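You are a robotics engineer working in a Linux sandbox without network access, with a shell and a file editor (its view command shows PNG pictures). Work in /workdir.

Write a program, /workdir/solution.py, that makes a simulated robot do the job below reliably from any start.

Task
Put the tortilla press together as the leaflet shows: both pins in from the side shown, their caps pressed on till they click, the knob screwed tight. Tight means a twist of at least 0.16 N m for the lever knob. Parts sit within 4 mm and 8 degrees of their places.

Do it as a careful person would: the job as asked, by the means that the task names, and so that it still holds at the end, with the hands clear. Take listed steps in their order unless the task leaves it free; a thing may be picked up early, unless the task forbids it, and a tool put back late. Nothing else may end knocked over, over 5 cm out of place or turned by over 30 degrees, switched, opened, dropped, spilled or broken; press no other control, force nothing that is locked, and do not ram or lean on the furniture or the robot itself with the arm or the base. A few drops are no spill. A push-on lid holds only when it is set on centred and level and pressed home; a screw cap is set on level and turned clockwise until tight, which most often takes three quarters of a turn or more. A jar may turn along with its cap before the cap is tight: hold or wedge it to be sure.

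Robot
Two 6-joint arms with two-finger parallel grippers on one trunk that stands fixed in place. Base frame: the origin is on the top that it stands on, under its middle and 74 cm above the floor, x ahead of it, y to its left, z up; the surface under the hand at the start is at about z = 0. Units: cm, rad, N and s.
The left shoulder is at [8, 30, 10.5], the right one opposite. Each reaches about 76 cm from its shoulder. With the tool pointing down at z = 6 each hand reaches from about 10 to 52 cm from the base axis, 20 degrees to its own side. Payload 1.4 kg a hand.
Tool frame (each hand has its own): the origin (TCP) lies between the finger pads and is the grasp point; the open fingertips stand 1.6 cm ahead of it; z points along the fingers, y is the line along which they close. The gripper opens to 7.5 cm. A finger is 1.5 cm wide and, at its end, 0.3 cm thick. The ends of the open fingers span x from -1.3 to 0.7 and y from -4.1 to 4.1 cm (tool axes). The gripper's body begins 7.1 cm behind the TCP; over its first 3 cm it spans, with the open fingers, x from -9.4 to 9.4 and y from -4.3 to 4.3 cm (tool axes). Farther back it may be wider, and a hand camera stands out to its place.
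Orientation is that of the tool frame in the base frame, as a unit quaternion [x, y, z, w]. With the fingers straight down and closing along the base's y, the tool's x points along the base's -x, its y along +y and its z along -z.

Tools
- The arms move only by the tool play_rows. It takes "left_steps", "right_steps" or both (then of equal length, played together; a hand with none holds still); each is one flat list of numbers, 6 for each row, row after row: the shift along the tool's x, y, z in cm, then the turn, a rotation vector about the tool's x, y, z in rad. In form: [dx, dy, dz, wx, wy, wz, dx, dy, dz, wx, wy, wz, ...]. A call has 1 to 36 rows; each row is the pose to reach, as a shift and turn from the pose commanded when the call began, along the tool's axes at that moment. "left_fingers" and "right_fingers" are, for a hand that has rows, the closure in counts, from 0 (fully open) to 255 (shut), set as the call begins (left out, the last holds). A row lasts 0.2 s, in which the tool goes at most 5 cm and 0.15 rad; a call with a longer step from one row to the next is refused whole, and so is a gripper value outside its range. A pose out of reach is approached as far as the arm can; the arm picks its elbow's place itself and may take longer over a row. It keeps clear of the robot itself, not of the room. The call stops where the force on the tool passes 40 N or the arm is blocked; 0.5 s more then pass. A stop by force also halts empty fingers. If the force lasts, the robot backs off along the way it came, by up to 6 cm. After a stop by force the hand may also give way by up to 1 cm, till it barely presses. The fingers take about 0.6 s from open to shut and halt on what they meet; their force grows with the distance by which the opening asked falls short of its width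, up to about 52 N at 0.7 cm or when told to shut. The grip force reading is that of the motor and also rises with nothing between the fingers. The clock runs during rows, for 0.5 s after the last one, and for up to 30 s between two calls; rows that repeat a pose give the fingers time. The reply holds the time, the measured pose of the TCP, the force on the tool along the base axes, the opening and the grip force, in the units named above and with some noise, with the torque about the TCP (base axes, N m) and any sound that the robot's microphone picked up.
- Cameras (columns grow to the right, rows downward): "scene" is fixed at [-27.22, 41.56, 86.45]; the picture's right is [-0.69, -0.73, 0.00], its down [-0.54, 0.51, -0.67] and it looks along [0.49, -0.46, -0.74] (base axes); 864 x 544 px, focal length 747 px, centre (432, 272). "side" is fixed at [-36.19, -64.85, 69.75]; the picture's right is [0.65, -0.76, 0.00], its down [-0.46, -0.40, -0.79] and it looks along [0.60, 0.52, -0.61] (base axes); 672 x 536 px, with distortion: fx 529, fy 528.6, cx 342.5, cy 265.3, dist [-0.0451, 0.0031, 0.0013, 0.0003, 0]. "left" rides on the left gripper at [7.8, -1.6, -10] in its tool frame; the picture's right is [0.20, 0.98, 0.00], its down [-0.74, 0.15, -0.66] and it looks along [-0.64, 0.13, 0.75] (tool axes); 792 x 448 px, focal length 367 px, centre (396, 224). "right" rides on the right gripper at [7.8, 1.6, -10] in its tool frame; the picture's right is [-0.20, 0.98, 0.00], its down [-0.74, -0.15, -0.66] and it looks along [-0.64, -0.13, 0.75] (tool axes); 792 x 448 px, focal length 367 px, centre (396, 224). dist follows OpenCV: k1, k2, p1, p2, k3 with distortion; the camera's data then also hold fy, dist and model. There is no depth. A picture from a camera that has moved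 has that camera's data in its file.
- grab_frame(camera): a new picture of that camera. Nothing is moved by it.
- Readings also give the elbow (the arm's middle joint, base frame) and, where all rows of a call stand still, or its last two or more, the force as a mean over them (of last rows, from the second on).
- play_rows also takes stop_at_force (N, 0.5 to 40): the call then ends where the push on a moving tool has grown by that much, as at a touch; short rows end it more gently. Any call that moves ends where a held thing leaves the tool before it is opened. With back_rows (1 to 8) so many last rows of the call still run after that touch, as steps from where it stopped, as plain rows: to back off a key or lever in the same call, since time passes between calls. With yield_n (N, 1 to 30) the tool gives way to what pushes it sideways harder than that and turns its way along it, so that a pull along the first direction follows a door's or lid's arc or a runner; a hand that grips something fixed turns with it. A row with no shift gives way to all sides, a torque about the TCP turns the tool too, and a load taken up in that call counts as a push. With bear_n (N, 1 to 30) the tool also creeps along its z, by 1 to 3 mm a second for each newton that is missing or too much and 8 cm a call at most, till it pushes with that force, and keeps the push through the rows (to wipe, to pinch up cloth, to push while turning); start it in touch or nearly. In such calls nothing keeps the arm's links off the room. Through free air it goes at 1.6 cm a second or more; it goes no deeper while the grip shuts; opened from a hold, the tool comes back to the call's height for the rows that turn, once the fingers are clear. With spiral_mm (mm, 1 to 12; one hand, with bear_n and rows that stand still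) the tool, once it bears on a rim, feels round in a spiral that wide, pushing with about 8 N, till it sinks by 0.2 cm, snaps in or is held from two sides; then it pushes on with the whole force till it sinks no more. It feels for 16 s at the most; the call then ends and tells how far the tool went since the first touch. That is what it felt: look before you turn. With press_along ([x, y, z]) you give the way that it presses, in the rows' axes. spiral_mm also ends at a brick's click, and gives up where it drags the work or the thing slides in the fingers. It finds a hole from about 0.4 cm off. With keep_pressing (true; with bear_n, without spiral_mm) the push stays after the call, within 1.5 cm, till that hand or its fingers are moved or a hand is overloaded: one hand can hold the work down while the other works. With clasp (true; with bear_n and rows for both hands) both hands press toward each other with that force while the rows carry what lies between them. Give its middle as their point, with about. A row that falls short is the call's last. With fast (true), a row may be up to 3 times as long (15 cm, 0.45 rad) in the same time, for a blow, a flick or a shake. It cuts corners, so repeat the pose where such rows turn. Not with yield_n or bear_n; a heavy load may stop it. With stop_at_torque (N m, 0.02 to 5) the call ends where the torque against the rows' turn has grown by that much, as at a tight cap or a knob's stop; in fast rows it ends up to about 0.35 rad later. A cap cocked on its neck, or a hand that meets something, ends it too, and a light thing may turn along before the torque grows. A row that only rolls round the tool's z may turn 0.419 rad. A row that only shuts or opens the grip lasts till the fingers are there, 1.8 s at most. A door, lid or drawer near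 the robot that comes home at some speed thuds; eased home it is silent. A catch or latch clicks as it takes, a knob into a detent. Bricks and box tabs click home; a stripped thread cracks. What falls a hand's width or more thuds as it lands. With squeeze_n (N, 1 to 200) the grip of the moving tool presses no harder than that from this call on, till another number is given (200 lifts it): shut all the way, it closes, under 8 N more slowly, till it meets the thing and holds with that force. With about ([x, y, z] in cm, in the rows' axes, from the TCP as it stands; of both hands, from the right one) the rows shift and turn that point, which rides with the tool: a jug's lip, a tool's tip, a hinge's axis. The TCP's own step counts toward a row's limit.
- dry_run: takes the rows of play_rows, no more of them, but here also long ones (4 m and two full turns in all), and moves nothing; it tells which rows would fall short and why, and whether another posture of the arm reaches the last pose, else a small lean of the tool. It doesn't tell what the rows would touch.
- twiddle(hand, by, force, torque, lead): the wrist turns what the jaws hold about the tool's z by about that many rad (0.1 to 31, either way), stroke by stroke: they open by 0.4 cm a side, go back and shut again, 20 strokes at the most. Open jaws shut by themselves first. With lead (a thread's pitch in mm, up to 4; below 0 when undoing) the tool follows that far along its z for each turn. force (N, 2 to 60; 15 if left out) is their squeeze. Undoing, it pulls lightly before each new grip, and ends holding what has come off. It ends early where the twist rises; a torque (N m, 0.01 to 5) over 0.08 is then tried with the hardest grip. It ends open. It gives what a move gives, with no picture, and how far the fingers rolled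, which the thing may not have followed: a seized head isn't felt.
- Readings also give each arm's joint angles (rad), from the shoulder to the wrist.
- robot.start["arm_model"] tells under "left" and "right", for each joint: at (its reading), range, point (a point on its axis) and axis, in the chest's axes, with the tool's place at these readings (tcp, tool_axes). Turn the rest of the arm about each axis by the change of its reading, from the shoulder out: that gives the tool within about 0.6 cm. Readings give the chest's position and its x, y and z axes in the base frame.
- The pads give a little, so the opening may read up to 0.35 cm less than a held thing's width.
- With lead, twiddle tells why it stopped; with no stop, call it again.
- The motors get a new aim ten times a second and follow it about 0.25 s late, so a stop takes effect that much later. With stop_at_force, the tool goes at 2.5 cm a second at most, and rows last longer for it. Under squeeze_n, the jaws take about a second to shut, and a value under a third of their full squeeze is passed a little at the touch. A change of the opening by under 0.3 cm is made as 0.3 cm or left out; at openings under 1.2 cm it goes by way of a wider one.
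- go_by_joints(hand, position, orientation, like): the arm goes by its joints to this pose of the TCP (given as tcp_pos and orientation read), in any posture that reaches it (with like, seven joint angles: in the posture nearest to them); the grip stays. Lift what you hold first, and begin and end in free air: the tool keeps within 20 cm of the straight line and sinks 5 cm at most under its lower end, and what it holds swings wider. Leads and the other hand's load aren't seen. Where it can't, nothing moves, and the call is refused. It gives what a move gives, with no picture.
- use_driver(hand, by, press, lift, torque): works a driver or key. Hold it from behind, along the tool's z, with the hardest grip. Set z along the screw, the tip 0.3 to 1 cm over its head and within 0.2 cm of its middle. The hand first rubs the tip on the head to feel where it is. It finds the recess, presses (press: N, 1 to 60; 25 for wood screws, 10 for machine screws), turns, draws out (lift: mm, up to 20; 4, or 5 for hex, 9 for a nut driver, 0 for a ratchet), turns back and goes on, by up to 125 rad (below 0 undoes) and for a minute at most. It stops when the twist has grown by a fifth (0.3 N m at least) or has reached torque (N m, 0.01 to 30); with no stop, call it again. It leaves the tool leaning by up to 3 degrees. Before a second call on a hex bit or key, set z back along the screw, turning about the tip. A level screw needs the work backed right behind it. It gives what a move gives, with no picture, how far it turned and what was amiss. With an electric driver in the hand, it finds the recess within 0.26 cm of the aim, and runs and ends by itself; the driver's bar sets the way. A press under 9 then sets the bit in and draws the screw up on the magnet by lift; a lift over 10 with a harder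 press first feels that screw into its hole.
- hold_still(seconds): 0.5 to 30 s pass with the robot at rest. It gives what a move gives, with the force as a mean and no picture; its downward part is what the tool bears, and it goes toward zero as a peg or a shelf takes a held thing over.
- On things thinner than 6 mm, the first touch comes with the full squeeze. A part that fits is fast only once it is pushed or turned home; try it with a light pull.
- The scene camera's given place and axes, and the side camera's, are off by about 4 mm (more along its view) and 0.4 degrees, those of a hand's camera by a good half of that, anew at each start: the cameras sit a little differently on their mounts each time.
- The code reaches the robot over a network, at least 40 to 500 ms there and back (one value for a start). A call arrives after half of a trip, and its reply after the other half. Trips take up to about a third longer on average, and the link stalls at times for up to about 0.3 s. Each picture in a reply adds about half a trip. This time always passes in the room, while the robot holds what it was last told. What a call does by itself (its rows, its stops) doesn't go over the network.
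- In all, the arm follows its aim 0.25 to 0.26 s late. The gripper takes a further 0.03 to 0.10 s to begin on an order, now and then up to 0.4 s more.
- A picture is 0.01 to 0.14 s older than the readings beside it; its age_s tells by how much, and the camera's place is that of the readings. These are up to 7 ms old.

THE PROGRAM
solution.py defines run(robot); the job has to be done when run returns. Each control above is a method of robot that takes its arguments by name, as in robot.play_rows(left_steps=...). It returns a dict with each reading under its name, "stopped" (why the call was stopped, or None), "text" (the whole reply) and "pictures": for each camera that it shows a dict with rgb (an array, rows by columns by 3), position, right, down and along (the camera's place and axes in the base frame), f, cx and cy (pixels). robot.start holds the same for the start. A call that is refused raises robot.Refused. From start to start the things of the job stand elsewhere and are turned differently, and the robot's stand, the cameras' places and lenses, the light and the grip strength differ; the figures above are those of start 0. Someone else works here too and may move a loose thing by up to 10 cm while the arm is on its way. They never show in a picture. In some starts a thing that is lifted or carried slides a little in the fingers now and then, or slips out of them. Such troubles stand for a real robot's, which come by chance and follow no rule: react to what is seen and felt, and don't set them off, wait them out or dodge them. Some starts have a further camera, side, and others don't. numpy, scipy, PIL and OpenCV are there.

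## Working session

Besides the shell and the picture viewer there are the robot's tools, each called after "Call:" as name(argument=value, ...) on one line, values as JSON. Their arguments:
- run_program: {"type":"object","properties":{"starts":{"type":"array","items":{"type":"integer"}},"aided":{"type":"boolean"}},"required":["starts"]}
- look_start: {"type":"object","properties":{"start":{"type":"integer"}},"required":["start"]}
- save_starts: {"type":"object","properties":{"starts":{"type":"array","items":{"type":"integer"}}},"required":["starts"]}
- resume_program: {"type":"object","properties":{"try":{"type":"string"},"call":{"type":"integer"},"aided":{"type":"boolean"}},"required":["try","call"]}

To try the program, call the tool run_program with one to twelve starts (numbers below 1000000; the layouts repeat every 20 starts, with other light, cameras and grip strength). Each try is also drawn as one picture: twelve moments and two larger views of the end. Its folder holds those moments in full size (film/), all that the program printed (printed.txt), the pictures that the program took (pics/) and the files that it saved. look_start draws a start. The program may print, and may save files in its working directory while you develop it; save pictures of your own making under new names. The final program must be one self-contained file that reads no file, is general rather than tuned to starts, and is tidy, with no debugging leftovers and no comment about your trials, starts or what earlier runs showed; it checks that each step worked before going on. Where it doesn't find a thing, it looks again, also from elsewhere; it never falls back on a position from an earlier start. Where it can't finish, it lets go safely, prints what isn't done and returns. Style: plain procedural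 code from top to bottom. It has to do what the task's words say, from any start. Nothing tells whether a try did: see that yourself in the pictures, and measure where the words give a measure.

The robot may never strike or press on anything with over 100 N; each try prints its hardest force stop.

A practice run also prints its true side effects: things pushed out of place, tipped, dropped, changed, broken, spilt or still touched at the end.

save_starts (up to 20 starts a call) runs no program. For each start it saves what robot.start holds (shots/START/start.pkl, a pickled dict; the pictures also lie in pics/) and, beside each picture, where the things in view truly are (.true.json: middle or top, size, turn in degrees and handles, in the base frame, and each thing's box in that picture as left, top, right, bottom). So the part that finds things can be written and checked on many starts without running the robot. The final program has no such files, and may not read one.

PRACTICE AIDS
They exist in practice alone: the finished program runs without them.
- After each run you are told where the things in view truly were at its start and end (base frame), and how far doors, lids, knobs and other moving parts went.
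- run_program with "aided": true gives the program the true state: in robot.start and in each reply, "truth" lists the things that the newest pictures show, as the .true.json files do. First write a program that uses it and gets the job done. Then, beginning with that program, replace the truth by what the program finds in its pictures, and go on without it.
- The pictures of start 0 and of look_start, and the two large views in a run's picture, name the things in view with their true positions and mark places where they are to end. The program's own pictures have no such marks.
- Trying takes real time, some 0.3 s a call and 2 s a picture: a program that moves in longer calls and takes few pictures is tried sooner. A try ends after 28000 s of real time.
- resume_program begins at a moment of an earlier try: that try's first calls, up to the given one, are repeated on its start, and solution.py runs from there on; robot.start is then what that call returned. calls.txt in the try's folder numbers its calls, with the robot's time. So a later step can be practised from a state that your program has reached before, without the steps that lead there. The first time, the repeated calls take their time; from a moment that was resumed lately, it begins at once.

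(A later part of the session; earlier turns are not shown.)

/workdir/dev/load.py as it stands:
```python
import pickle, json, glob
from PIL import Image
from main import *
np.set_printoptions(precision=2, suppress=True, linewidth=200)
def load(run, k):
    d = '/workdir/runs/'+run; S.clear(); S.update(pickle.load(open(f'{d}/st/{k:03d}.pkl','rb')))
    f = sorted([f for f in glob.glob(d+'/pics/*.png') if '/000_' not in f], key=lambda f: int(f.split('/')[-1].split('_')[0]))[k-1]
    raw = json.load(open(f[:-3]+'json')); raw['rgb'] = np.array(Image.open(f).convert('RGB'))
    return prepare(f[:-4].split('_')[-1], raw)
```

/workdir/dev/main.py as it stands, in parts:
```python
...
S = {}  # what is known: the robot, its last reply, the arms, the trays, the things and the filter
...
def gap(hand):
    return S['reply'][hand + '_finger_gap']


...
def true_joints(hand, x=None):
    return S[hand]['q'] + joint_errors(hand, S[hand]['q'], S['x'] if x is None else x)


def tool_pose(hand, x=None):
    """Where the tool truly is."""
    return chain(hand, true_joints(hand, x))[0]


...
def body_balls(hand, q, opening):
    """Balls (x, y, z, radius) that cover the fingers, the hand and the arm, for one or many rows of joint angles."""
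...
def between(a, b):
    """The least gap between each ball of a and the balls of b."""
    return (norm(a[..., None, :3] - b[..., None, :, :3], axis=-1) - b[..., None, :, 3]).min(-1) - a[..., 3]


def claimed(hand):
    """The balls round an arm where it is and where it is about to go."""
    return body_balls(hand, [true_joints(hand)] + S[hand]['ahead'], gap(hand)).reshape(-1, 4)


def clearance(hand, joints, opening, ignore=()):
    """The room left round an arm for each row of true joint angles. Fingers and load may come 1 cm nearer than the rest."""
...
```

Call:
run_program(starts=[19,0,8,22,29,32,33,13], aided=true)

```text
start 19: the program ran to its end; ended at 1338 s after 534 calls; force stops 0; side effects: none; picture: runs/013_start19/film.png
truly, at the start (base frame, cm): press base middle [37.6, -0.1, 3.9], turned -56.0 degrees; upper press plate middle [40.3, 31.5, 2.0], turned -90.0 degrees; press lever middle [34.8, -23.5, 1.9], turned -88.0 degrees; hinge pin middle [40.1, -34.8, 1.3], turned -100.0 degrees; hinge pin middle [46.1, -34.6, 1.3], turned -99.0 degrees; lever knob middle [19.9, -36.4, 2.3], turned 82.0 degrees; pin cap middle [24.2, 28.5, 1.3], turned 172.0 degrees; pin cap middle [24.2, 22.0, 1.3], turned 172.0 degrees; blue plate tray middle [36.2, 29.5, 0.8], turned -90.0 degrees; blue lever tray middle [35.4, -30.5, 0.8], turned -88.0 degrees; yellow t-shirt middle [34.8, -58.0, 3.9], its own corners (two of the hem, then the upper outer ends) [[34.1, -62.9, 0.6], [35.8, -58.4, 0.5], [42.9, -52.7, 0.5], [24.2, -59.7, 0.5]], the middle of its top edge [33.8, -53.8, 1.1], 18% lying open; pink washing basket middle [34.2, 58.0, 3.5], turned -90.0 degrees; teal t-shirt middle [33.9, 58.7, 4.0], its own corners (two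 of the hem, then the upper outer ends) [[34.1, 50.9, 0.5], [33.9, 57.4, 0.5], [43.0, 63.5, 0.5], [26.0, 52.9, 0.5]], the middle of its top edge [35.5, 66.0, 1.6], 18% lying open; blue washing basket middle [34.2, -58.0, 3.5], turned -90.0 degrees; orange napkin middle [58.6, 58.0, 2.0], its own corners [[50.4, 63.6, 0.5], [53.0, 50.0, 0.5], [64.2, 49.1, 2.7], [67.5, 66.1, 2.2]], 31% lying open; white linen basket middle [58.9, 58.0, 2.3], turned -90.0 degrees
truly, at the end (base frame, cm): press base middle [27.4, 0.0, 3.9], turned -89.0 degrees; upper press plate middle [25.9, -0.1, 4.0], turned -89.0 degrees; press lever middle [26.2, 0.1, 7.1], turned -89.0 degrees; hinge pin middle [37.7, 0.1, 6.6], turned -179.0 degrees; hinge pin middle [17.1, -0.3, 3.3], turned 1.0 degrees; lever knob middle [15.4, -0.2, 9.4], turned -165.0 degrees; pin cap middle [17.1, 3.5, 3.3], turned 1.0 degrees; pin cap middle [37.6, 3.9, 6.6], turned 1.0 degrees; blue lever tray middle [35.5, -30.5, 0.8], turned -88.0 degrees; blue plate tray middle [36.2, 29.5, 0.8], turned -90.0 degrees; yellow t-shirt middle [34.8, -58.0, 3.9], its own corners (two of the hem, then the upper outer ends) [[34.1, -62.9, 0.6], [35.8, -58.4, 0.5], [42.9, -52.7, 0.5], [24.2, -59.7, 0.5]], the middle of its top edge [33.8, -53.8, 1.1], 18% lying open; teal t-shirt middle [33.9, 58.7, 4.0], its own corners (two of the hem, then the upper outer ends) [[34.1, 50.9, 0.5], [33.9, 57.4, 0.5], [43.0, 63.5, 0.5], [26.0, 52.9, 0.5]], the middle of its top edge [35.5, 66.0, 1.6], 18% lying open; blue washing basket middle [34.2, -58.0, 3.5], turned -90.0 degrees; pink washing basket middle [34.2, 58.0, 3.5], turned -90.0 degrees; green dish towel middle [58.8, -58.4, 2.2], its own corners [[67.5, -51.9, 0.5], [50.7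, -49.2, 0.5], [50.3, -63.8, 0.5], [67.5, -66.2, 0.5]], 25% lying open; grey linen basket middle [58.9, -58.0, 2.3], turned -90.0 degrees
Trouble (fit the lever): the lever slipped out of the right hand
The press is put together.

start 0: the program ran to its end; ended at 312 s after 141 calls; force stops 0; side effects: none; picture: runs/013_start0/film.png
truly, at the start (base frame, cm): press base middle [29.6, -12.1, 3.9], turned -55.0 degrees; upper press plate middle [35.4, 24.0, 2.0], turned -144.0 degrees; press lever middle [30.3, -35.0, 1.9], turned -90.0 degrees; hinge pin middle [35.3, -46.4, 1.3], turned -101.0 degrees; hinge pin middle [41.3, -46.3, 1.3], turned -101.0 degrees; lever knob middle [15.8, -47.6, 2.3], turned 31.0 degrees; pin cap middle [19.2, 18.5, 1.3], turned 171.0 degrees; pin cap middle [19.2, 12.0, 1.3], turned 171.0 degrees; blue plate tray middle [31.2, 19.5, 0.8], turned -90.0 degrees; blue lever tray middle [30.8, -42.0, 0.8], turned -90.0 degrees; teal t-shirt middle [28.9, 48.7, 4.0], its own corners (two of the hem, then the upper outer ends) [[29.1, 40.9, 0.5], [28.9, 47.4, 0.5], [38.0, 53.5, 0.5], [21.0, 42.9, 0.5]], the middle of its top edge [30.5, 56.0, 1.6], 18% lying open; pink washing basket middle [29.2, 48.0, 3.5], turned -90.0 degrees; orange napkin middle [53.6, 48.0, 2.0], its own corners [[45.4, 53.6, 0.5], [48.0, 40.0, 0.5], [59.2, 39.1, 2.7], [62.5, 56.1, 2.2]], 31% lying open; white linen basket middle [53.9, 48.0, 2.3], turned -90.0 degrees; press leaflet middle [58.8, -10.0, 13.3], turned -90.0 degrees; yellow t-shirt middle [29.8, -68.0, 3.9], its own corners (two of the hem, then the upper outer ends) [[29.1, -72.9, 0.6], [30.8, -68.4, 0.5], [37.9, -62.7, 0.5], [19.2, -69.7, 0.5]], the middle of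 its top edge [28.8, -63.8, 1.1], 18% lying open
truly, at the end (base frame, cm): press base middle [21.0, -7.6, 3.9], turned -94.0 degrees; upper press plate middle [19.5, -7.3, 4.0], turned -93.0 degrees; press lever middle [30.3, -35.0, 1.9], turned -90.0 degrees; hinge pin middle [35.3, -46.4, 1.3], turned -101.0 degrees; hinge pin middle [41.3, -46.3, 1.3], turned -101.0 degrees; lever knob middle [15.8, -47.6, 2.3], turned 31.0 degrees; pin cap middle [19.2, 18.4, 1.3], turned 172.0 degrees; pin cap middle [19.2, 11.9, 1.3], turned 172.0 degrees; blue lever tray middle [30.8, -42.0, 0.8], turned -90.0 degrees; blue plate tray middle [31.2, 19.5, 0.8], turned -90.0 degrees; teal t-shirt middle [28.9, 48.7, 4.0], its own corners (two of the hem, then the upper outer ends) [[29.1, 40.9, 0.5], [28.9, 47.4, 0.5], [38.0, 53.5, 0.5], [21.0, 42.9, 0.5]], the middle of its top edge [30.5, 56.0, 1.6], 18% lying open; yellow t-shirt middle [29.8, -68.0, 3.9], its own corners (two of the hem, then the upper outer ends) [[29.1, -72.9, 0.6], [30.8, -68.4, 0.5], [37.9, -62.7, 0.5], [19.2, -69.7, 0.5]], the middle of its top edge [28.8, -63.8, 1.1], 18% lying open; blue washing basket middle [29.2, -68.0, 3.5], turned -90.0 degrees; pink washing basket middle [29.2, 48.0, 3.5], turned -90.0 degrees; green dish towel middle [53.8, -68.4, 2.2], its own corners [[62.5, -61.9, 0.5], [45.7, -59.2, 0.5], [45.3, -73.8, 0.5], [62.5, -76.2, 0.5]], 25% lying open; grey linen basket middle [53.9, -68.0, 2.3], turned -90.0 degrees
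Trouble (fit the plate): the plate and the base were not seen together
Trouble (fit the plate): the right hand was stopped on its way
Trouble (draw back): the right hand was stopped on its way
Trouble (fit the first pin): the place for the pin is out of reach
Trouble (fit the first pin): the place for the pin is out of reach
Trouble (fit the first pin): the place for the pin is out of reach
Trouble (fit the first pin): the place for the pin is out of reach
Not done: fit the first pin, fit the first cap, fit the lever, fit the second pin, fit the second cap, fit the knob, straighten the lever

start 8: the program ran to its end; ended at 1315 s after 535 calls; force stops 0; side effects: none; picture: runs/013_start8/film.png
truly, at the start (base frame, cm): press base middle [22.0, -7.3, 3.9], turned -114.0 degrees; upper press plate middle [44.0, 28.4, 2.0], turned -9.0 degrees; press lever middle [35.1, -29.4, 1.9], turned -90.0 degrees; hinge pin middle [40.0, -40.9, 1.3], turned -102.0 degrees; hinge pin middle [46.0, -40.9, 1.3], turned -102.0 degrees; lever knob middle [20.2, -47.3, 2.3], turned -85.0 degrees; pin cap middle [24.2, 23.5, 1.3], turned 171.0 degrees; pin cap middle [24.2, 17.0, 1.3], turned 171.0 degrees; blue plate tray middle [36.2, 24.5, 0.8], turned -90.0 degrees; blue lever tray middle [35.5, -36.4, 0.8], turned -90.0 degrees; teal t-shirt middle [33.9, 53.7, 4.0], its own corners (two of the hem, then the upper outer ends) [[34.1, 45.9, 0.5], [33.9, 52.4, 0.5], [43.0, 58.5, 0.5], [26.0, 47.9, 0.5]], the middle of its top edge [35.5, 61.0, 1.6], 18% lying open; pink washing basket middle [34.2, 53.0, 3.5], turned -90.0 degrees; orange napkin middle [58.6, 53.0, 2.0], its own corners [[50.4, 58.6, 0.5], [53.0, 45.0, 0.5], [64.2, 44.1, 2.7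], [67.5, 61.1, 2.2]], 31% lying open; white linen basket middle [58.9, 53.0, 2.3], turned -90.0 degrees; press leaflet middle [63.9, -6.3, 13.3], turned -90.0 degrees; yellow t-shirt middle [34.8, -63.0, 3.9], its own corners (two of the hem, then the upper outer ends) [[34.1, -67.9, 0.6], [35.8, -63.4, 0.5], [42.9, -57.7, 0.5], [24.2, -64.7, 0.5]], the middle of its top edge [33.8, -58.8, 1.1], 18% lying open
truly, at the end (base frame, cm): press base middle [27.8, -3.0, 3.9], turned -90.0 degrees; upper press plate middle [26.3, -3.0, 4.0], turned -90.0 degrees; press lever middle [26.7, -2.9, 7.1], turned -91.0 degrees; hinge pin middle [38.1, -3.1, 6.5], turned -180.0 degrees; hinge pin middle [17.5, -3.1, 3.3], turned 0.0 degrees; lever knob middle [15.9, -2.8, 9.4], turned -5.0 degrees; pin cap middle [17.5, 0.7, 3.3], turned 179.0 degrees; pin cap middle [38.1, 0.6, 6.6], turned -3.0 degrees; blue lever tray middle [35.6, -36.4, 0.8], turned -90.0 degrees; blue plate tray middle [36.2, 24.5, 0.8], turned -90.0 degrees; teal t-shirt middle [33.9, 53.7, 4.0], its own corners (two of the hem, then the upper outer ends) [[34.1, 45.9, 0.5], [33.9, 52.4, 0.5], [43.0, 58.5, 0.5], [26.0, 47.9, 0.5]], the middle of its top edge [35.5, 61.0, 1.6], 18% lying open; pink washing basket middle [34.2, 53.0, 3.5], turned -90.0 degrees; yellow t-shirt middle [34.8, -63.0, 3.9], its own corners (two of the hem, then the upper outer ends) [[34.1, -67.9, 0.6], [35.8, -63.4, 0.5], [42.9, -57.7, 0.5], [24.2, -64.7, 0.5]], the middle of its top edge [33.8, -58.8, 1.1], 18% lying open; blue washing basket middle [34.2, -63.0, 3.5], turned -90.0 degrees; orange napkin middle [58.6, 53.0, 2.0], its own corners [[50.4, 58.6, 0.5], [53.0, 45.0, 0.5], [64.2, 44.1, 2.7], [67.5, 61.1, 2.2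]], 31% lying open; white linen basket middle [58.9, 53.0, 2.3], turned -90.0 degrees
Trouble (fit the lever): the lever is not in line with its hinge
The press is put together.

start 22: the program ran to its end; ended at 1092 s after 508 calls; force stops 0; side effects: none; picture: runs/013_start22/film.png
truly, at the start (base frame, cm): press base middle [24.9, 1.1, 3.9], turned -76.0 degrees; upper press plate middle [38.1, 29.5, 2.0], turned -138.0 degrees; press lever middle [34.8, -24.0, 1.9], turned -88.0 degrees; hinge pin middle [40.2, -35.3, 1.3], turned -100.0 degrees; hinge pin middle [46.2, -35.1, 1.3], turned -100.0 degrees; lever knob middle [21.7, -42.8, 2.3], turned 47.0 degrees; pin cap middle [22.7, 28.2, 1.3], turned 175.0 degrees; pin cap middle [23.1, 21.7, 1.3], turned 175.0 degrees; blue plate tray middle [34.6, 29.9, 0.8], turned -87.0 degrees; blue lever tray middle [35.5, -31.0, 0.8], turned -88.0 degrees; yellow t-shirt middle [34.8, -58.0, 3.9], its own corners (two of the hem, then the upper outer ends) [[34.1, -62.9, 0.6], [35.8, -58.4, 0.5], [42.9, -52.7, 0.5], [24.2, -59.7, 0.5]], the middle of its top edge [33.8, -53.8, 1.1], 18% lying open; pink washing basket middle [34.2, 58.0, 3.5], turned -90.0 degrees; teal t-shirt middle [33.9, 58.7, 4.0], its own corners (two of the hem, then the upper outer ends) [[34.1, 50.9, 0.5], [33.9, 57.4, 0.5], [43.0, 63.5, 0.5], [26.0, 52.9, 0.5]], the middle of its top edge [35.5, 66.0, 1.6], 18% lying open; blue washing basket middle [34.2, -58.0, 3.5], turned -90.0 degrees; orange napkin middle [58.6, 58.0, 2.0], its own corners [[50.4, 63.6, 0.5], [53.0, 50.0, 0.5], [64.2, 49.1, 2.7], [67.5, 66.1, 2.2]], 31% lying open; white linen basket middle [58.9, 58.0, 2.3], turned -90.0 degrees
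truly, at the end (base frame, cm): press base middle [27.0, -0.9, 3.9], turned -93.0 degrees; upper press plate middle [25.5, -0.8, 4.0], turned -93.0 degrees; press lever middle [25.8, -0.7, 7.1], turned -93.0 degrees; hinge pin middle [37.2, -1.5, 6.5], turned -106.0 degrees; hinge pin middle [16.7, -0.4, 3.3], turned -3.0 degrees; lever knob middle [15.0, -0.1, 9.4], turned 136.0 degrees; pin cap middle [16.9, 3.4, 3.3], turned -3.0 degrees; pin cap middle [37.4, 2.3, 6.6], turned -3.0 degrees; blue plate tray middle [34.6, 29.9, 0.8], turned -87.0 degrees; blue lever tray middle [35.5, -31.0, 0.8], turned -88.0 degrees; yellow t-shirt middle [34.8, -58.0, 3.9], its own corners (two of the hem, then the upper outer ends) [[34.1, -62.9, 0.6], [35.8, -58.4, 0.5], [42.9, -52.7, 0.5], [24.2, -59.7, 0.5]], the middle of its top edge [33.8, -53.8, 1.1], 18% lying open; teal t-shirt middle [33.9, 58.7, 4.0], its own corners (two of the hem, then the upper outer ends) [[34.1, 50.9, 0.5], [33.9, 57.4, 0.5], [43.0, 63.5, 0.5], [26.0, 52.9, 0.5]], the middle of its top edge [35.5, 66.0, 1.6], 18% lying open; pink washing basket middle [34.2, 58.0, 3.5], turned -90.0 degrees; blue washing basket middle [34.2, -58.0, 3.5], turned -90.0 degrees; orange napkin middle [58.6, 58.0, 2.0], its own corners [[50.4, 63.6, 0.5], [53.0, 50.0, 0.5], [64.2, 49.1, 2.7], [67.5, 66.1, 2.2]], 31% lying open; white linen basket middle [58.9, 58.0, 2.3], turned -90.0 degrees
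The press is put together.

start 29: the program ran to its end; ended at 1165 s after 495 calls; force stops 0; side effects: none; picture: runs/013_start29/film.png
truly, at the start (base frame, cm): press base middle [41.1, -5.2, 3.9], turned -19.0 degrees; upper press plate middle [41.1, 21.1, 2.0], turned 109.0 degrees; press lever middle [34.3, -28.6, 1.9], turned -93.0 degrees; hinge pin middle [38.7, -40.3, 1.3], turned -105.0 degrees; hinge pin middle [44.7, -40.6, 1.3], turned -105.0 degrees; lever knob middle [20.7, -41.7, 2.3], turned -42.0 degrees; pin cap middle [24.2, 23.5, 1.3], turned 172.0 degrees; pin cap middle [24.2, 17.0, 1.3], turned 172.0 degrees; blue plate tray middle [36.2, 24.5, 0.8], turned -90.0 degrees; blue lever tray middle [34.4, -35.6, 0.8], turned -93.0 degrees; teal t-shirt middle [33.9, 53.7, 4.0], its own corners (two of the hem, then the upper outer ends) [[34.1, 45.9, 0.5], [33.9, 52.4, 0.5], [43.0, 58.5, 0.5], [26.0, 47.9, 0.5]], the middle of its top edge [35.5, 61.0, 1.6], 18% lying open; pink washing basket middle [34.2, 53.0, 3.5], turned -90.0 degrees; orange napkin middle [58.6, 53.0, 2.0], its own corners [[50.4, 58.6, 0.5], [53.0, 45.0, 0.5], [64.2, 44.1, 2.7], [67.5, 61.1, 2.2]], 31% lying open; white linen basket middle [58.9, 53.0, 2.3], turned -90.0 degrees; press leaflet middle [63.8, -5.0, 13.3], turned -90.0 degrees; yellow t-shirt middle [34.8, -63.0, 3.9], its own corners (two of the hem, then the upper outer ends) [[34.1, -67.9, 0.6], [35.8, -63.4, 0.5], [42.9, -57.7, 0.5], [24.2, -64.7, 0.5]], the middle of its top edge [33.8, -58.8, 1.1], 18% lying open
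truly, at the end (base frame, cm): press base middle [28.2, -6.8, 3.9], turned -96.0 degrees; upper press plate middle [26.7, -6.5, 4.0], turned -95.0 degrees; press lever middle [27.0, -6.6, 7.1], turned -96.0 degrees; hinge pin middle [38.4, -8.0, 6.6], turned 175.0 degrees; hinge pin middle [17.9, -5.9, 3.3], turned -5.0 degrees; lever knob middle [16.3, -5.5, 9.4], turned 94.0 degrees; pin cap middle [18.2, -2.2, 3.3], turned -2.0 degrees; pin cap middle [38.7, -4.2, 6.6], turned 178.0 degrees; blue lever tray middle [34.4, -35.6, 0.8], turned -93.0 degrees; blue plate tray middle [36.2, 24.5, 0.8], turned -90.0 degrees; teal t-shirt middle [33.9, 53.7, 4.0], its own corners (two of the hem, then the upper outer ends) [[34.1, 45.9, 0.5], [33.9, 52.4, 0.5], [43.0, 58.5, 0.5], [26.0, 47.9, 0.5]], the middle of its top edge [35.5, 61.0, 1.6], 18% lying open; pink washing basket middle [34.2, 53.0, 3.5], turned -90.0 degrees; yellow t-shirt middle [34.8, -63.0, 3.9], its own corners (two of the hem, then the upper outer ends) [[34.1, -67.9, 0.6], [35.8, -63.4, 0.5], [42.9, -57.7, 0.5], [24.2, -64.7, 0.5]], the middle of its top edge [33.8, -58.8, 1.1], 18% lying open; blue washing basket middle [34.2, -63.0, 3.5], turned -90.0 degrees; orange napkin middle [58.6, 53.0, 2.0], its own corners [[50.4, 58.6, 0.5], [53.0, 45.0, 0.5], [64.2, 44.1, 2.7], [67.5, 61.1, 2.2]], 31% lying open; white linen basket middle [58.9, 53.0, 2.3], turned -90.0 degrees
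The press is put together.

start 32: the program ran to its end; ended at 1143 s after 517 calls; force stops 0; side effects: none; picture: runs/013_start32/film.png
truly, at the start (base frame, cm): press base middle [33.6, 9.3, 3.9], turned -113.0 degrees; upper press plate middle [40.4, 42.8, 2.0], turned 111.0 degrees; press lever middle [34.3, -14.2, 1.9], turned -95.0 degrees; hinge pin middle [38.3, -26.0, 1.3], turned -107.0 degrees; hinge pin middle [44.2, -26.5, 1.3], turned -107.0 degrees; lever knob middle [19.2, -28.3, 2.3], turned -132.0 degrees; pin cap middle [24.2, 38.5, 1.3], turned 171.0 degrees; pin cap middle [24.2, 32.0, 1.3], turned 171.0 degrees; blue plate tray middle [36.2, 39.5, 0.8], turned -90.0 degrees; blue lever tray middle [34.2, -21.2, 0.8], turned -95.0 degrees; yellow t-shirt middle [34.8, -48.0, 3.9], its own corners (two of the hem, then the upper outer ends) [[34.1, -52.9, 0.6], [35.8, -48.4, 0.5], [42.9, -42.7, 0.5], [24.2, -49.7, 0.5]], the middle of its top edge [33.8, -43.8, 1.1], 18% lying open; blue washing basket middle [34.2, -48.0, 3.5], turned -90.0 degrees; green dish towel middle [58.8, -48.4, 2.2], its own corners [[67.5, -41.9, 0.5], [50.7, -39.2, 0.5], [50.3, -53.8, 0.5], [67.5, -56.2, 0.5]], 25% lying open; grey linen basket middle [58.9, -48.0, 2.3], turned -90.0 degrees; press leaflet middle [63.8, 10.0, 13.3], turned -90.0 degrees; pink washing basket middle [34.2, 68.0, 3.5], turned -90.0 degrees
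truly, at the end (base frame, cm): press base middle [27.6, 7.0, 3.9], turned -82.0 degrees; upper press plate middle [26.1, 6.8, 4.0], turned -82.0 degrees; press lever middle [26.5, 6.9, 7.1], turned -81.0 degrees; hinge pin middle [37.8, 8.5, 6.5], turned -172.0 degrees; hinge pin middle [17.4, 5.5, 3.3], turned -171.0 degrees; lever knob middle [15.8, 5.3, 9.4], turned 46.0 degrees; pin cap middle [16.8, 9.2, 3.3], turned 9.0 degrees; pin cap middle [37.2, 12.2, 6.5], turned 8.0 degrees; blue lever tray middle [34.2, -21.2, 0.8], turned -95.0 degrees; blue plate tray middle [36.2, 39.5, 0.8], turned -90.0 degrees; yellow t-shirt middle [34.8, -48.0, 3.9], its own corners (two of the hem, then the upper outer ends) [[34.1, -52.9, 0.6], [35.8, -48.4, 0.5], [42.9, -42.7, 0.5], [24.2, -49.7, 0.5]], the middle of its top edge [33.8, -43.8, 1.1], 18% lying open; blue washing basket middle [34.2, -48.0, 3.5], turned -90.0 degrees; green dish towel middle [58.8, -48.4, 2.2], its own corners [[67.5, -41.9, 0.5], [50.7, -39.2, 0.5], [50.3, -53.8, 0.5], [67.5, -56.2, 0.5]], 25% lying open; grey linen basket middle [58.9, -48.0, 2.3], turned -90.0 degrees; teal t-shirt middle [33.9, 68.7, 4.0], its own corners (two of the hem, then the upper outer ends) [[34.1, 60.9, 0.5], [33.9, 67.4, 0.5], [43.0, 73.5, 0.5], [26.0, 62.9, 0.5]], the middle of its top edge [35.5, 76.0, 1.6], 18% lying open; pink washing basket middle [34.2, 68.0, 3.5], turned -90.0 degrees
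Trouble (fit the first cap): the cap did not click
Trouble (draw back): the right hand was stopped on its way
The press is put together.

start 33: the program ran to its end; ended at 1079 s after 476 calls; force stops 0; side effects: none; picture: runs/013_start33/film.png
truly, at the start (base frame, cm): press base middle [25.2, -10.3, 3.9], turned -59.0 degrees; upper press plate middle [36.1, 16.1, 2.0], turned -80.0 degrees; press lever middle [30.4, -32.8, 1.9], turned -89.0 degrees; hinge pin middle [35.5, -44.2, 1.3], turned -101.0 degrees; hinge pin middle [41.5, -44.1, 1.3], turned -101.0 degrees; lever knob middle [21.6, -46.6, 2.3], turned -41.0 degrees; pin cap middle [19.2, 18.5, 1.3], turned 172.0 degrees; pin cap middle [19.2, 12.0, 1.3], turned 172.0 degrees; yellow t-shirt middle [29.8, -68.0, 3.9], its own corners (two of the hem, then the upper outer ends) [[29.1, -72.9, 0.6], [30.8, -68.4, 0.5], [37.9, -62.7, 0.5], [19.2, -69.7, 0.5]], the middle of its top edge [28.8, -63.8, 1.1], 18% lying open; blue washing basket middle [29.2, -68.0, 3.5], turned -90.0 degrees; blue plate tray middle [31.2, 19.5, 0.8], turned -90.0 degrees; teal t-shirt middle [28.9, 48.7, 4.0], its own corners (two of the hem, then the upper outer ends) [[29.1, 40.9, 0.5], [28.9, 47.4, 0.5], [38.0, 53.5, 0.5], [21.0, 42.9, 0.5]], the middle of its top edge [30.5, 56.0, 1.6], 18% lying open; pink washing basket middle [29.2, 48.0, 3.5], turned -90.0 degrees; orange napkin middle [53.6, 48.0, 2.0], its own corners [[45.4, 53.6, 0.5], [48.0, 40.0, 0.5], [59.2, 39.1, 2.7], [62.5, 56.1, 2.2]], 31% lying open; white linen basket middle [53.9, 48.0, 2.3], turned -90.0 degrees; blue lever tray middle [31.0, -39.8, 0.8], turned -89.0 degrees
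truly, at the end (base frame, cm): press base middle [26.5, -6.1, 3.9], turned -89.0 degrees; upper press plate middle [25.0, -6.2, 4.0], turned -89.0 degrees; press lever middle [25.3, -6.2, 7.1], turned -89.0 degrees; hinge pin middle [36.8, -6.1, 6.6], turned -178.0 degrees; hinge pin middle [16.2, -6.3, 3.3], turned -179.0 degrees; lever knob middle [14.5, -6.4, 9.4], turned 95.0 degrees; pin cap middle [36.7, -2.4, 6.6], turned -20.0 degrees; pin cap middle [16.2, -2.5, 3.3], turned -179.0 degrees; blue lever tray middle [31.0, -39.8, 0.8], turned -89.0 degrees; blue plate tray middle [31.2, 19.5, 0.8], turned -90.0 degrees; teal t-shirt middle [28.9, 48.7, 4.0], its own corners (two of the hem, then the upper outer ends) [[29.1, 40.9, 0.5], [28.9, 47.4, 0.5], [38.0, 53.5, 0.5], [21.0, 42.9, 0.5]], the middle of its top edge [30.5, 56.0, 1.6], 18% lying open; pink washing basket middle [29.2, 48.0, 3.5], turned -90.0 degrees; orange napkin middle [53.6, 48.0, 2.0], its own corners [[45.4, 53.6, 0.5], [48.0, 40.0, 0.5], [59.2, 39.1, 2.7], [62.5, 56.1, 2.2]], 31% lying open; white linen basket middle [53.9, 48.0, 2.3], turned -90.0 degrees; press leaflet middle [58.8, -10.0, 13.3], turned -90.0 degrees; yellow t-shirt middle [29.8, -68.0, 3.9], its own corners (two of the hem, then the upper outer ends) [[29.1, -72.9, 0.6], [30.8, -68.4, 0.5], [37.9, -62.7, 0.5], [19.2, -69.7, 0.5]], the middle of its top edge [28.8, -63.8, 1.1], 18% lying open
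Trouble (fit the lever): the lever is not in line with its hinge
The press is put together.

start 13: the program ran to its end; ended at 1159 s after 478 calls; force stops 0; side effects: none; picture: runs/013_start13/film.png
truly, at the start (base frame, cm): press base middle [25.2, -10.3, 3.9], turned -59.0 degrees; upper press plate middle [36.1, 16.1, 2.0], turned -80.0 degrees; press lever middle [30.4, -32.8, 1.9], turned -89.0 degrees; hinge pin middle [35.5, -44.2, 1.3], turned -101.0 degrees; hinge pin middle [41.5, -44.1, 1.3], turned -101.0 degrees; lever knob middle [21.6, -46.6, 2.3], turned -41.0 degrees; pin cap middle [19.2, 18.5, 1.3], turned 172.0 degrees; pin cap middle [19.2, 12.0, 1.3], turned 172.0 degrees; yellow t-shirt middle [29.8, -68.0, 3.9], its own corners (two of the hem, then the upper outer ends) [[29.1, -72.9, 0.6], [30.8, -68.4, 0.5], [37.9, -62.7, 0.5], [19.2, -69.7, 0.5]], the middle of its top edge [28.8, -63.8, 1.1], 18% lying open; blue washing basket middle [29.2, -68.0, 3.5], turned -90.0 degrees; blue plate tray middle [31.2, 19.5, 0.8], turned -90.0 degrees; teal t-shirt middle [28.9, 48.7, 4.0], its own corners (two of the hem, then the upper outer ends) [[29.1, 40.9, 0.5], [28.9, 47.4, 0.5], [38.0, 53.5, 0.5], [21.0, 42.9, 0.5]], the middle of its top edge [30.5, 56.0, 1.6], 18% lying open; pink washing basket middle [29.2, 48.0, 3.5], turned -90.0 degrees; orange napkin middle [53.6, 48.0, 2.0], its own corners [[45.4, 53.6, 0.5], [48.0, 40.0, 0.5], [59.2, 39.1, 2.7], [62.5, 56.1, 2.2]], 31% lying open; white linen basket middle [53.9, 48.0, 2.3], turned -90.0 degrees; blue lever tray middle [31.0, -39.8, 0.8], turned -89.0 degrees
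truly, at the end (base frame, cm): press base middle [27.5, -3.8, 3.9], turned -89.0 degrees; upper press plate middle [25.9, -3.7, 4.0], turned -89.0 degrees; press lever middle [26.4, -3.8, 7.1], turned -89.0 degrees; hinge pin middle [17.2, -4.2, 3.3], turned 1.0 degrees; hinge pin middle [37.7, -3.7, 6.6], turned -178.0 degrees; lever knob middle [15.5, -4.1, 9.4], turned 103.0 degrees; pin cap middle [37.6, 0.1, 6.6], turned -175.0 degrees; pin cap middle [17.1, -0.4, 3.3], turned 1.0 degrees; blue lever tray middle [31.0, -39.8, 0.8], turned -89.0 degrees; blue plate tray middle [31.2, 19.5, 0.8], turned -90.0 degrees; teal t-shirt middle [28.9, 48.7, 4.0], its own corners (two of the hem, then the upper outer ends) [[29.1, 40.9, 0.5], [28.9, 47.4, 0.5], [38.0, 53.5, 0.5], [21.0, 42.9, 0.5]], the middle of its top edge [30.5, 56.0, 1.6], 18% lying open; pink washing basket middle [29.2, 48.0, 3.5], turned -90.0 degrees; orange napkin middle [53.6, 48.0, 2.0], its own corners [[45.4, 53.6, 0.5], [48.0, 40.0, 0.5], [59.2, 39.1, 2.7], [62.5, 56.1, 2.2]], 31% lying open; white linen basket middle [53.9, 48.0, 2.3], turned -90.0 degrees; press leaflet middle [58.8, -10.0, 13.3], turned -90.0 degrees; yellow t-shirt middle [29.8, -68.0, 3.9], its own corners (two of the hem, then the upper outer ends) [[29.1, -72.9, 0.6], [30.8, -68.4, 0.5], [37.9, -62.7, 0.5], [19.2, -69.7, 0.5]], the middle of its top edge [28.8, -63.8, 1.1], 18% lying open
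The press is put together.
```

```bash
cd /workdir; grep -v fingers runs/013_start0/log.txt | cut -c1-260 | sed -n '/fit the plate/,/first pin/p'
```

```text
49 83s STAGE fit the plate wall 153 cpu 23
52 90s  obs p23 l plate 0.79/0.79   sur 3 d 0.30 0.4 r 19 err[-0.82 0.55 0.03] yaw 0.8
54 92s  obs p24 l plate 0.77/0.77   sur 8 d 0.16 0.2 r 17 err[-0.79 0.64 0.02] yaw 0.8
58 100s  grasp left plate [-0.06 0.02 0.09] [0.04 -0.11 0.07] gap 1.18 52.30
60 101s  obs p25 l plate 0.77/0.77   sur 1 d 0.14 0.4 r 15 err[-0.79 0.66 0.03] yaw 0.9
63 108s  obs p26 l plate 0.71/0.71   sur 2 d 0.02 0.1 r 15 err[-0.32 0.40 0.17] yaw 0.4
66 117s  obs p27 r base 0.09/0.11  UNSEEN sur 1 d 0.20 0.3 r 31 err[6.57 0.56 0.01] yaw 1.4
66 117s  obs p27 r plate 0.60/0.61   sur 10 d 0.97 1.1 r 28 err[-0.38 0.90 -0.04] yaw -0.2
69 125s  obs p28 r base 0.11/0.08  UNSEEN sur 6 d 0.70 1.1 r 33 err[6.50 0.39 0.02] yaw 1.2
69 125s  obs p28 r plate 0.56/0.56   sur 2 d 0.23 0.4 r 29 err[-0.43 0.81 -0.03] yaw -0.3
69 125s TROUBLE the plate and the base were not seen together
74 137s  obs p29 r base 0.09/0.12  UNSEEN sur 1 d 0.13 0.3 r 28 err[6.49 0.39 0.02] yaw 1.2
76 140s  obs p30 r base 0.10/0.64/0.64/0.25/0.64 new  sur 2 d 0.06 0.8 r 30 err[-0.43 0.42 -0.02] yaw 0.7
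78 145s  obs p31 l plate 0.69/0.70   sur 1 d 0.01 0.1 r 15 err[-0.45 0.58 0.15] yaw -0.2
80 155s TROUBLE the right hand was stopped on its way
84 160s TROUBLE the right hand was stopped on its way
87 164s  obs p32 l plate 0.70/0.71   sur 0 d 0.00 0.1 r 15 err[-0.39 0.57 0.12] yaw -0.2
91 187s  obs p33 r base 0.47/0.47   sur 4 d 0.69 0.9 r 41 err[-0.42 0.46 -0.01] yaw 0.4
91 187s  obs p33 r plate 0.50/0.50   sur 1 d 0.23 0.5 r 37 err[-0.42 0.45 -0.07] yaw -0.3
95 197s  obs p34 r base 0.53/0.53   sur 1 d 0.15 0.3 r 31 err[-0.46 0.46 -0.01] yaw 0.5
95 197s  obs p34 r plate 0.52/0.52   sur 2 d 0.24 0.2 r 30 err[-0.46 0.53 -0.21] yaw 0.6
99 214s knuckle 0 [0.33 -0.20 1.86]
100 214s  obs p35 l plate 0.68/0.69   sur 2 d 0.02 0.1 r 15 err[-0.46 0.60 -0.19] yaw 0.7
101 214s  obs p36 r base 0.52/0.52   sur 6 d 0.15 0.2 r 31 err[-0.52 0.48 0.00] yaw 0.5
101 214s  obs p36 r plate 0.53/0.54   sur 1 d 0.04 0.1 r 30 err[-0.50 0.62 -0.19] yaw 0.7
101 214s knuckle 0 [0.30 -0.16 1.86]
108 239s knuckle 0.15 [0.39 0.10 1.37]
109 239s  obs p37 l plate 0.28/0.70 LOOSE  sur 1 d 0.37 0.6 r 15 err[-0.34 0.59 -0.09] yaw 0.8
110 239s  obs p38 r base 0.53/0.53   sur 0 d 0.04 0.1 r 31 err[-0.53 0.48 0.00] yaw 0.6
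110 239s  obs p38 r plate 0.55/0.55   sur 10 d 0.22 0.2 r 30 err[-0.45 0.58 -0.24] yaw 0.6
110 239s knuckle 0.15 [0.32 0.11 0.94]
118 258s  obs p39 r base 0.57/0.57   sur 2 d 0.20 0.3 r 32 err[-0.55 0.49 0.02] yaw 0.5
118 258s  obs p39 r plate 0.58/0.58   sur 1 d 0.18 1.3 r 32 err[-0.64 0.49 -0.07] yaw 0.2
118 258s seated [-0.02 0.08 -0.08]
119 261s STAGE fit the first pin wall 466 cpu 59
```

```bash
cd /workdir; ls runs/013_start0 | head -30; sed -n '78,86p' runs/013_start0/calls.txt | cut -c1-400; grep -h -o "[^.]*joints allow[^.]*" -r runs/00*/log.txt runs/00*/printed.txt | head -3; grep -B6 -A4 TROUBLE runs/013_start32/log.txt | cut -c1-220
```

```text
calls.txt
ck_001.pkl
ck_030.pkl
ck_049.pkl
ck_119.pkl
ck_141.pkl
film
film.png
log.txt
ov
pics
printed.txt
solution.py
st
78 145.2 s grab_frame
79 154.3 s play_rows
80 155.4 s hold_still
81 156.2 s play_rows
82 157.0 s play_rows
83 159.4 s play_rows
84 160.5 s hold_still
85 163.3 s play_rows
86 164.1 s play_rows
left joints allow a turn about the tool's z of: [2
dict_keys(['stopped', 'text', 'time', 'left_tcp_pos', 'left_orientation', 'left_contact_force', 'left_torque', 'left_finger_gap', 'left_finger_force', 'left_joint angles', 'left_elbow', 'left hand out of reach, approached as far as the arm can', 'right_tcp_pos', 'right_orientation', 'right_contact_force', 'right_torque', 'right_finger_gap', 'right_finger_force', 'right_joint angles', 'right_elbow', "left joints allow a turn about the tool's z of", 'chest position', 'chest axes', 'truth', 'pictures'])
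184 370s cap [0.00 0.00] [-0.10 -1.16 0.01 0.02 0.00 0.00]
185 371s press 4 [-0.21 -1.32 0.07] [-0.04 0.04 -0.03] [-1.1, 4.3, 0.4] [-1.2, -4.7, -1.3]
186 372s press 6 [-0.27 -1.45 0.07] [0.00 0.03 -0.01] [0.0, 5.3, 1.2] [0.5, -4.1, 0.1]
187 373s press 8 [-0.37 -1.53 0.08] [0.04 0.03 -0.01] [-0.8, 7.7, 0.1] [0.1, -8.4, 0.3]
188 374s   play ['left', 'right'] {} ['left hand out of reach, approached as far as the arm can: row 2 (row 2: the arm would meet the other arm; short by 0.6 cm and 0.017 rad)']
189 375s press 10 [-0.38 -1.56 0.03] [0.09 0.06 0.01] [-2.3, 10.0, -0.5] [1.4, -8.9, 0.7]
191 377s TROUBLE the cap did not click
192 379s   play ['left', 'right'] {} ['right hand out of reach, approached as far as the arm can: row 3 (row 3: the arm would meet the other arm; short by 0.3 cm and 0.017 rad)']
195 384s   play ['right'] {'right_fingers': 0} ['stopped in row 3 (left hand): the arm was blocked (hand on the other arm); the commanded pose is now the measured one']
196 385s TROUBLE the right hand was stopped on its way
199 388s  obs p61 l cap 1 0.54/0.56   sur 0 d 0.01 0.5 r 15 err[0.37 -0.49 -0.07]
199 388s  obs p61 l base 0.39/0.43 LOOSE  sur 4 d 0.21 3.4 r 21 err[-0.10 -0.67 -0.02] yaw -4.3
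201 392s  obs p62 l base 0.37/0.49 LOOSE  sur 2 d 0.72 1.9 r 24 err[0.30 -1.28 -0.03] yaw -2.5
201 392s  obs p62 l cap 1 0.60/0.62   sur 0 d 0.01 0.4 r 15 err[0.55 -0.57 0.08]
```

```bash
cd /workdir; grep -v fingers runs/013_start32/log.txt | cut -c1-200 | sed -n '/fit the first cap/,/the lever/p' | grep -v ' obs'; cd dev; export OMP_NUM_THREADS=1; python3 - <<'E'
from load import *
for k in (30,31,32,33):
    load('013_start0',k); print(k, S['right']['q'], S['left']['q'], tool_pose('right')[:3,3], tool_pose('left')[:3,3], clearance('right',[true_joints('right')],gap('right')), between(body_balls('right',[true_joints('right')],gap('right')),claimed('left')).min())
print(S['right']['range'].T)
E
cat mock.py | head -80
```

```text
146 285s STAGE fit the first cap wall 496 cpu 45
153 296s ends -0.68 0.97
163 316s  grasp left cap 1 [0.04 0.08 -0.06] [-0.23 2.70 0.13] gap 1.65 60.00
180 356s home [-0.06 0.04 0.02 -0.00 -0.00 0.01]
184 370s cap [0.00 0.00] [-0.10 -1.16 0.01 0.02 0.00 0.00]
185 371s press 4 [-0.21 -1.32 0.07] [-0.04 0.04 -0.03] [-1.1, 4.3, 0.4] [-1.2, -4.7, -1.3]
186 372s press 6 [-0.27 -1.45 0.07] [0.00 0.03 -0.01] [0.0, 5.3, 1.2] [0.5, -4.1, 0.1]
187 373s press 8 [-0.37 -1.53 0.08] [0.04 0.03 -0.01] [-0.8, 7.7, 0.1] [0.1, -8.4, 0.3]
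188 374s   play ['left', 'right'] {} ['left hand out of reach, approached as far as the arm can: row 2 (row 2: the arm would meet the other arm; short by 0.6 cm and 0.017 rad)']
189 375s press 10 [-0.38 -1.56 0.03] [0.09 0.06 0.01] [-2.3, 10.0, -0.5] [1.4, -8.9, 0.7]
191 377s TROUBLE the cap did not click
192 379s   play ['left', 'right'] {} ['right hand out of reach, approached as far as the arm can: row 3 (row 3: the arm would meet the other arm; short by 0.3 cm and 0.017 rad)']
196 385s TROUBLE the right hand was stopped on its way
211 424s home [0.02 0.03 -0.06 0.00 0.00 -0.00]
216 441s cap [0.00 0.00] [-0.12 -0.98 -0.12 0.02 0.00 0.00]
217 442s press 4 [-0.19 -1.18 -0.08] [-0.02 0.07 0.01] [-2.8, 5.1, -1.1] [2.1, -3.5, -0.8]
218 443s press 6 [-0.30 -1.26 -0.05] [0.01 0.11 -0.00] [-2.4, 9.7, -1.9] [0.8, -6.5, -0.4]
219 444s press 8 [-0.33 -1.31 -0.08] [0.05 0.11 0.03] [-1.3, 6.8, 1.5] [-0.4, -7.2, 0.0]
220 445s press 10 [-0.42 -1.39 -0.09] [0.07 0.12 -0.00] [-4.4, 15.5, -2.4] [0.0, -10.3, 0.0]
221 446s press 12 [-0.48 -1.47 -0.08] [0.14 0.14 0.04] [-2.3, 13.5, -1.2] [0.5, -11.2, 0.2]
222 447s   play ['left', 'right'] {} ['heard: snap']
222 447s press 14 [-0.49 -1.66 -0.05] [0.16 0.10 0.03] [-4.4, 16.5, -1.2] [0.8, -12.7, 0.4]
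230 461s STAGE fit the lever wall 822 cpu 66
30 [ 0.05  0.02  1.96  1.26  0.95 -1.21] [1.06 0.6  1.06 1.33 1.77 0.96] [ 28.41 -22.53   9.48] [26.68 -6.49 11.15] [4.65] 4.649736233147669
31 [ 0.04  0.02  1.96  1.27  0.95 -1.21] [1.22 0.49 1.23 1.32 1.79 1.11] [ 28.57 -22.69   9.55] [19.67 -6.71 11.19] [3.5] 3.502832220951646
32 [-0.06 -0.2   1.85  1.21  1.54 -0.14] [1.22 0.5  1.21 1.33 1.79 1.11] [ 29.94 -31.35  15.96] [19.82 -7.01 11.37] [6.78] 9.644493601244845
33 [ 1.34 -0.71  1.87  1.41  1.5   1.45] [1.22 0.5  1.21 1.33 1.79 1.11] [  4.68 -11.75  25.4 ] [19.79 -6.99 11.29] [3.44] 3.4367784856389902
[[-2.58 -1.54  0.03 -1.54  0.03 -2.06]
 [ 3.02  2.06  3.05  1.54  3.11  2.06]]
"""Kinematic stand-in for the robot, to try the planners: perfect sight, no physics."""
import sys, pickle, json, types, time, traceback
import main as M
from main import *
from t_find import NAMES, truepose
np.set_printoptions(precision=1, suppress=True, linewidth=200)
def go(n, verbose):
    s = pickle.load(open(f'/workdir/shots/{n}/start.pkl','rb')); th = {}
    for c in s['pictures']:
        for t in json.load(open(f'/workdir/shots/{n}/pics/000_{c}.true.json'))['things']: th[(t['name'],tuple(t['centre']))] = t
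    true = {}
    for w in NAMES:
        for k, t in enumerate([t for t in th.values() if t['name']==NAMES[w]]): true[w+(f' {k+1}' if w in ('pin','cap') else '')] = truepose(w, t)
    st = dict({k: v for k, v in s.items() if k!='pictures'}, stopped=None, text=''); N = dict(pics=0, rows=0, calls=0); out = []
    class Refused(Exception): pass
    def play_rows(**k):
        N['calls'] += 1
        for h in HANDS:
            if h+'_steps' in k:
                R = np.array(k[h+'_steps']).reshape(-1,6); P = [np.eye(4)]+[moved(np.eye(4), r) for r in R]; N['rows'] += len(R)
                for a, b in zip(P, P[1:]): d = diff(a,b); assert norm(d[:3])<=5 and norm(d[3:])<=.15, d
                T = tool_reading(st,h) @ P[-1]; q, m = solve_arm(h, T, S[h]['q'])
                st[h+'_tcp_pos'] = T[:3,3]; st[h+'_orientation'] = Rotation.from_matrix(T[:3,:3]).as_quat(); st[h+'_joint angles'] = np.insert(q,2,0)
                if h+'_fingers' in k:
                    g = 7.5*(1-k[h+'_fingers']/255); near = [nm for nm in S['things'] if distance_to(MODELS[kind(nm)], apply(inv(place(nm))@T, [[0,0,.9]]))[0]<(.7 if nm=='base' else .1)]
                    st[h+'_finger_gap'] = max([g]+[WIDTH[kind(nm)]-.1 for nm in near[-1:]])
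        if 'stop_at_torque' in k: N['strokes'] = N.get('strokes',0)+1; st['right_torque'] = [0,0,.5*(N['strokes']>2)]
        return dict(st)
    robot = types.SimpleNamespace(start=s, Refused=Refused, play_rows=play_rows, hold_still=lambda **k: dict(st), twiddle=lambda **k: dict(st))
    def snap(c):
        N['pics'] += 1
        if verbose and c in HANDS: C = tool_pose(c)@mount(c); print('   snap', c, 'eye-base', C[:3,3]-(place('base') if 'base' in S['things'] else true['base'])[:3,3], 'tcp', tool_pose(c)[:3,3], 'z', tool_pose(c)[:3,2], 'q', S[c]['q'])
        return dict(camera=c)
    def trays(p): S['trays'] = {h: shift(*t['centre'][:2])@turn(z=t['yaw']+90) for h, nm in zip(HANDS, ('blue plate tray','blue lever tray')) for t in th.values() if t['name']==nm}; return True
    def rec(pic, name, g): believe(name,'table',g,1,1); return True
    def obs(p, nm):
        if parent(nm)=='lever': believe(nm,'lever',shift(STUD,0,BOSS_TOP),.1,1)
        if parent(nm)=='base' and nm in SEAT: believe(nm,'base',SEAT[nm],.1,1)
        return True
    def trace(w, *a):
        if w=='note' and a[0]=='TROUBLE' and verbose: traceback.print_exc(limit=6)
        if w=='stage' and verbose: print(a[0], N)
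        if w=='note' and a[0]=='steady': out.append('steady %.1f'%a[1])
        if w=='grasp': out.append(a[1]+a[0][0])
    M.match = lambda p, n: (0, 0); M.snap = snap; M.find_trays = trays; M.observe = obs; M.observe_fingers = lambda p: 0; M.guesses = lambda h, nm, last: [true[nm] if last is None else last]; M.recognise = rec; M.trace = trace; M.tell_ends = lambda h, nm: bool(M.view(h, {nm: landmarks(nm)}, place(nm)[:3,:3]@(-1,0,.9), 17, 7.5))
    rk = M.__dict__.setdefault('real_km', M.knob_miss); M.knob_miss = lambda: np.r_[rk()[:2], max(rk()[2], 1.14 if abs(rk()[0])>.3 else 0)]
    real = M.__dict__.setdefault('real_pushing', M.pushing)
    def push(hand, T, point, force):
        q = real(hand, T, point, force); m = np.minimum(q-S[hand]['range'][:,0], S[hand]['range'][:,1]-q)
        if norm(force)>17: S['clicked'] = True
        if norm(force)>17: out.append('[%s m%.2f d%.0f c%.1f]' % (hand[0], m.min(), norm(diff(T, chain(hand,q)[0])[:3]), between(*[body_balls(h,true_joints(h),gap(h)) for h in HANDS]).min()))
        return joints_at(hand, T)
    M.pushing = push
    t0 = time.time(); M.run(robot); print(n, N, 'cpu %.0f' % (time.time()-t0), 'base', place('base')[:2,3], ' '.join(out), flush=True)
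if __name__=='__main__':
    for n in [a for a in sys.argv[1:] if a!='v']: go(int(n), 'v' in sys.argv)
```

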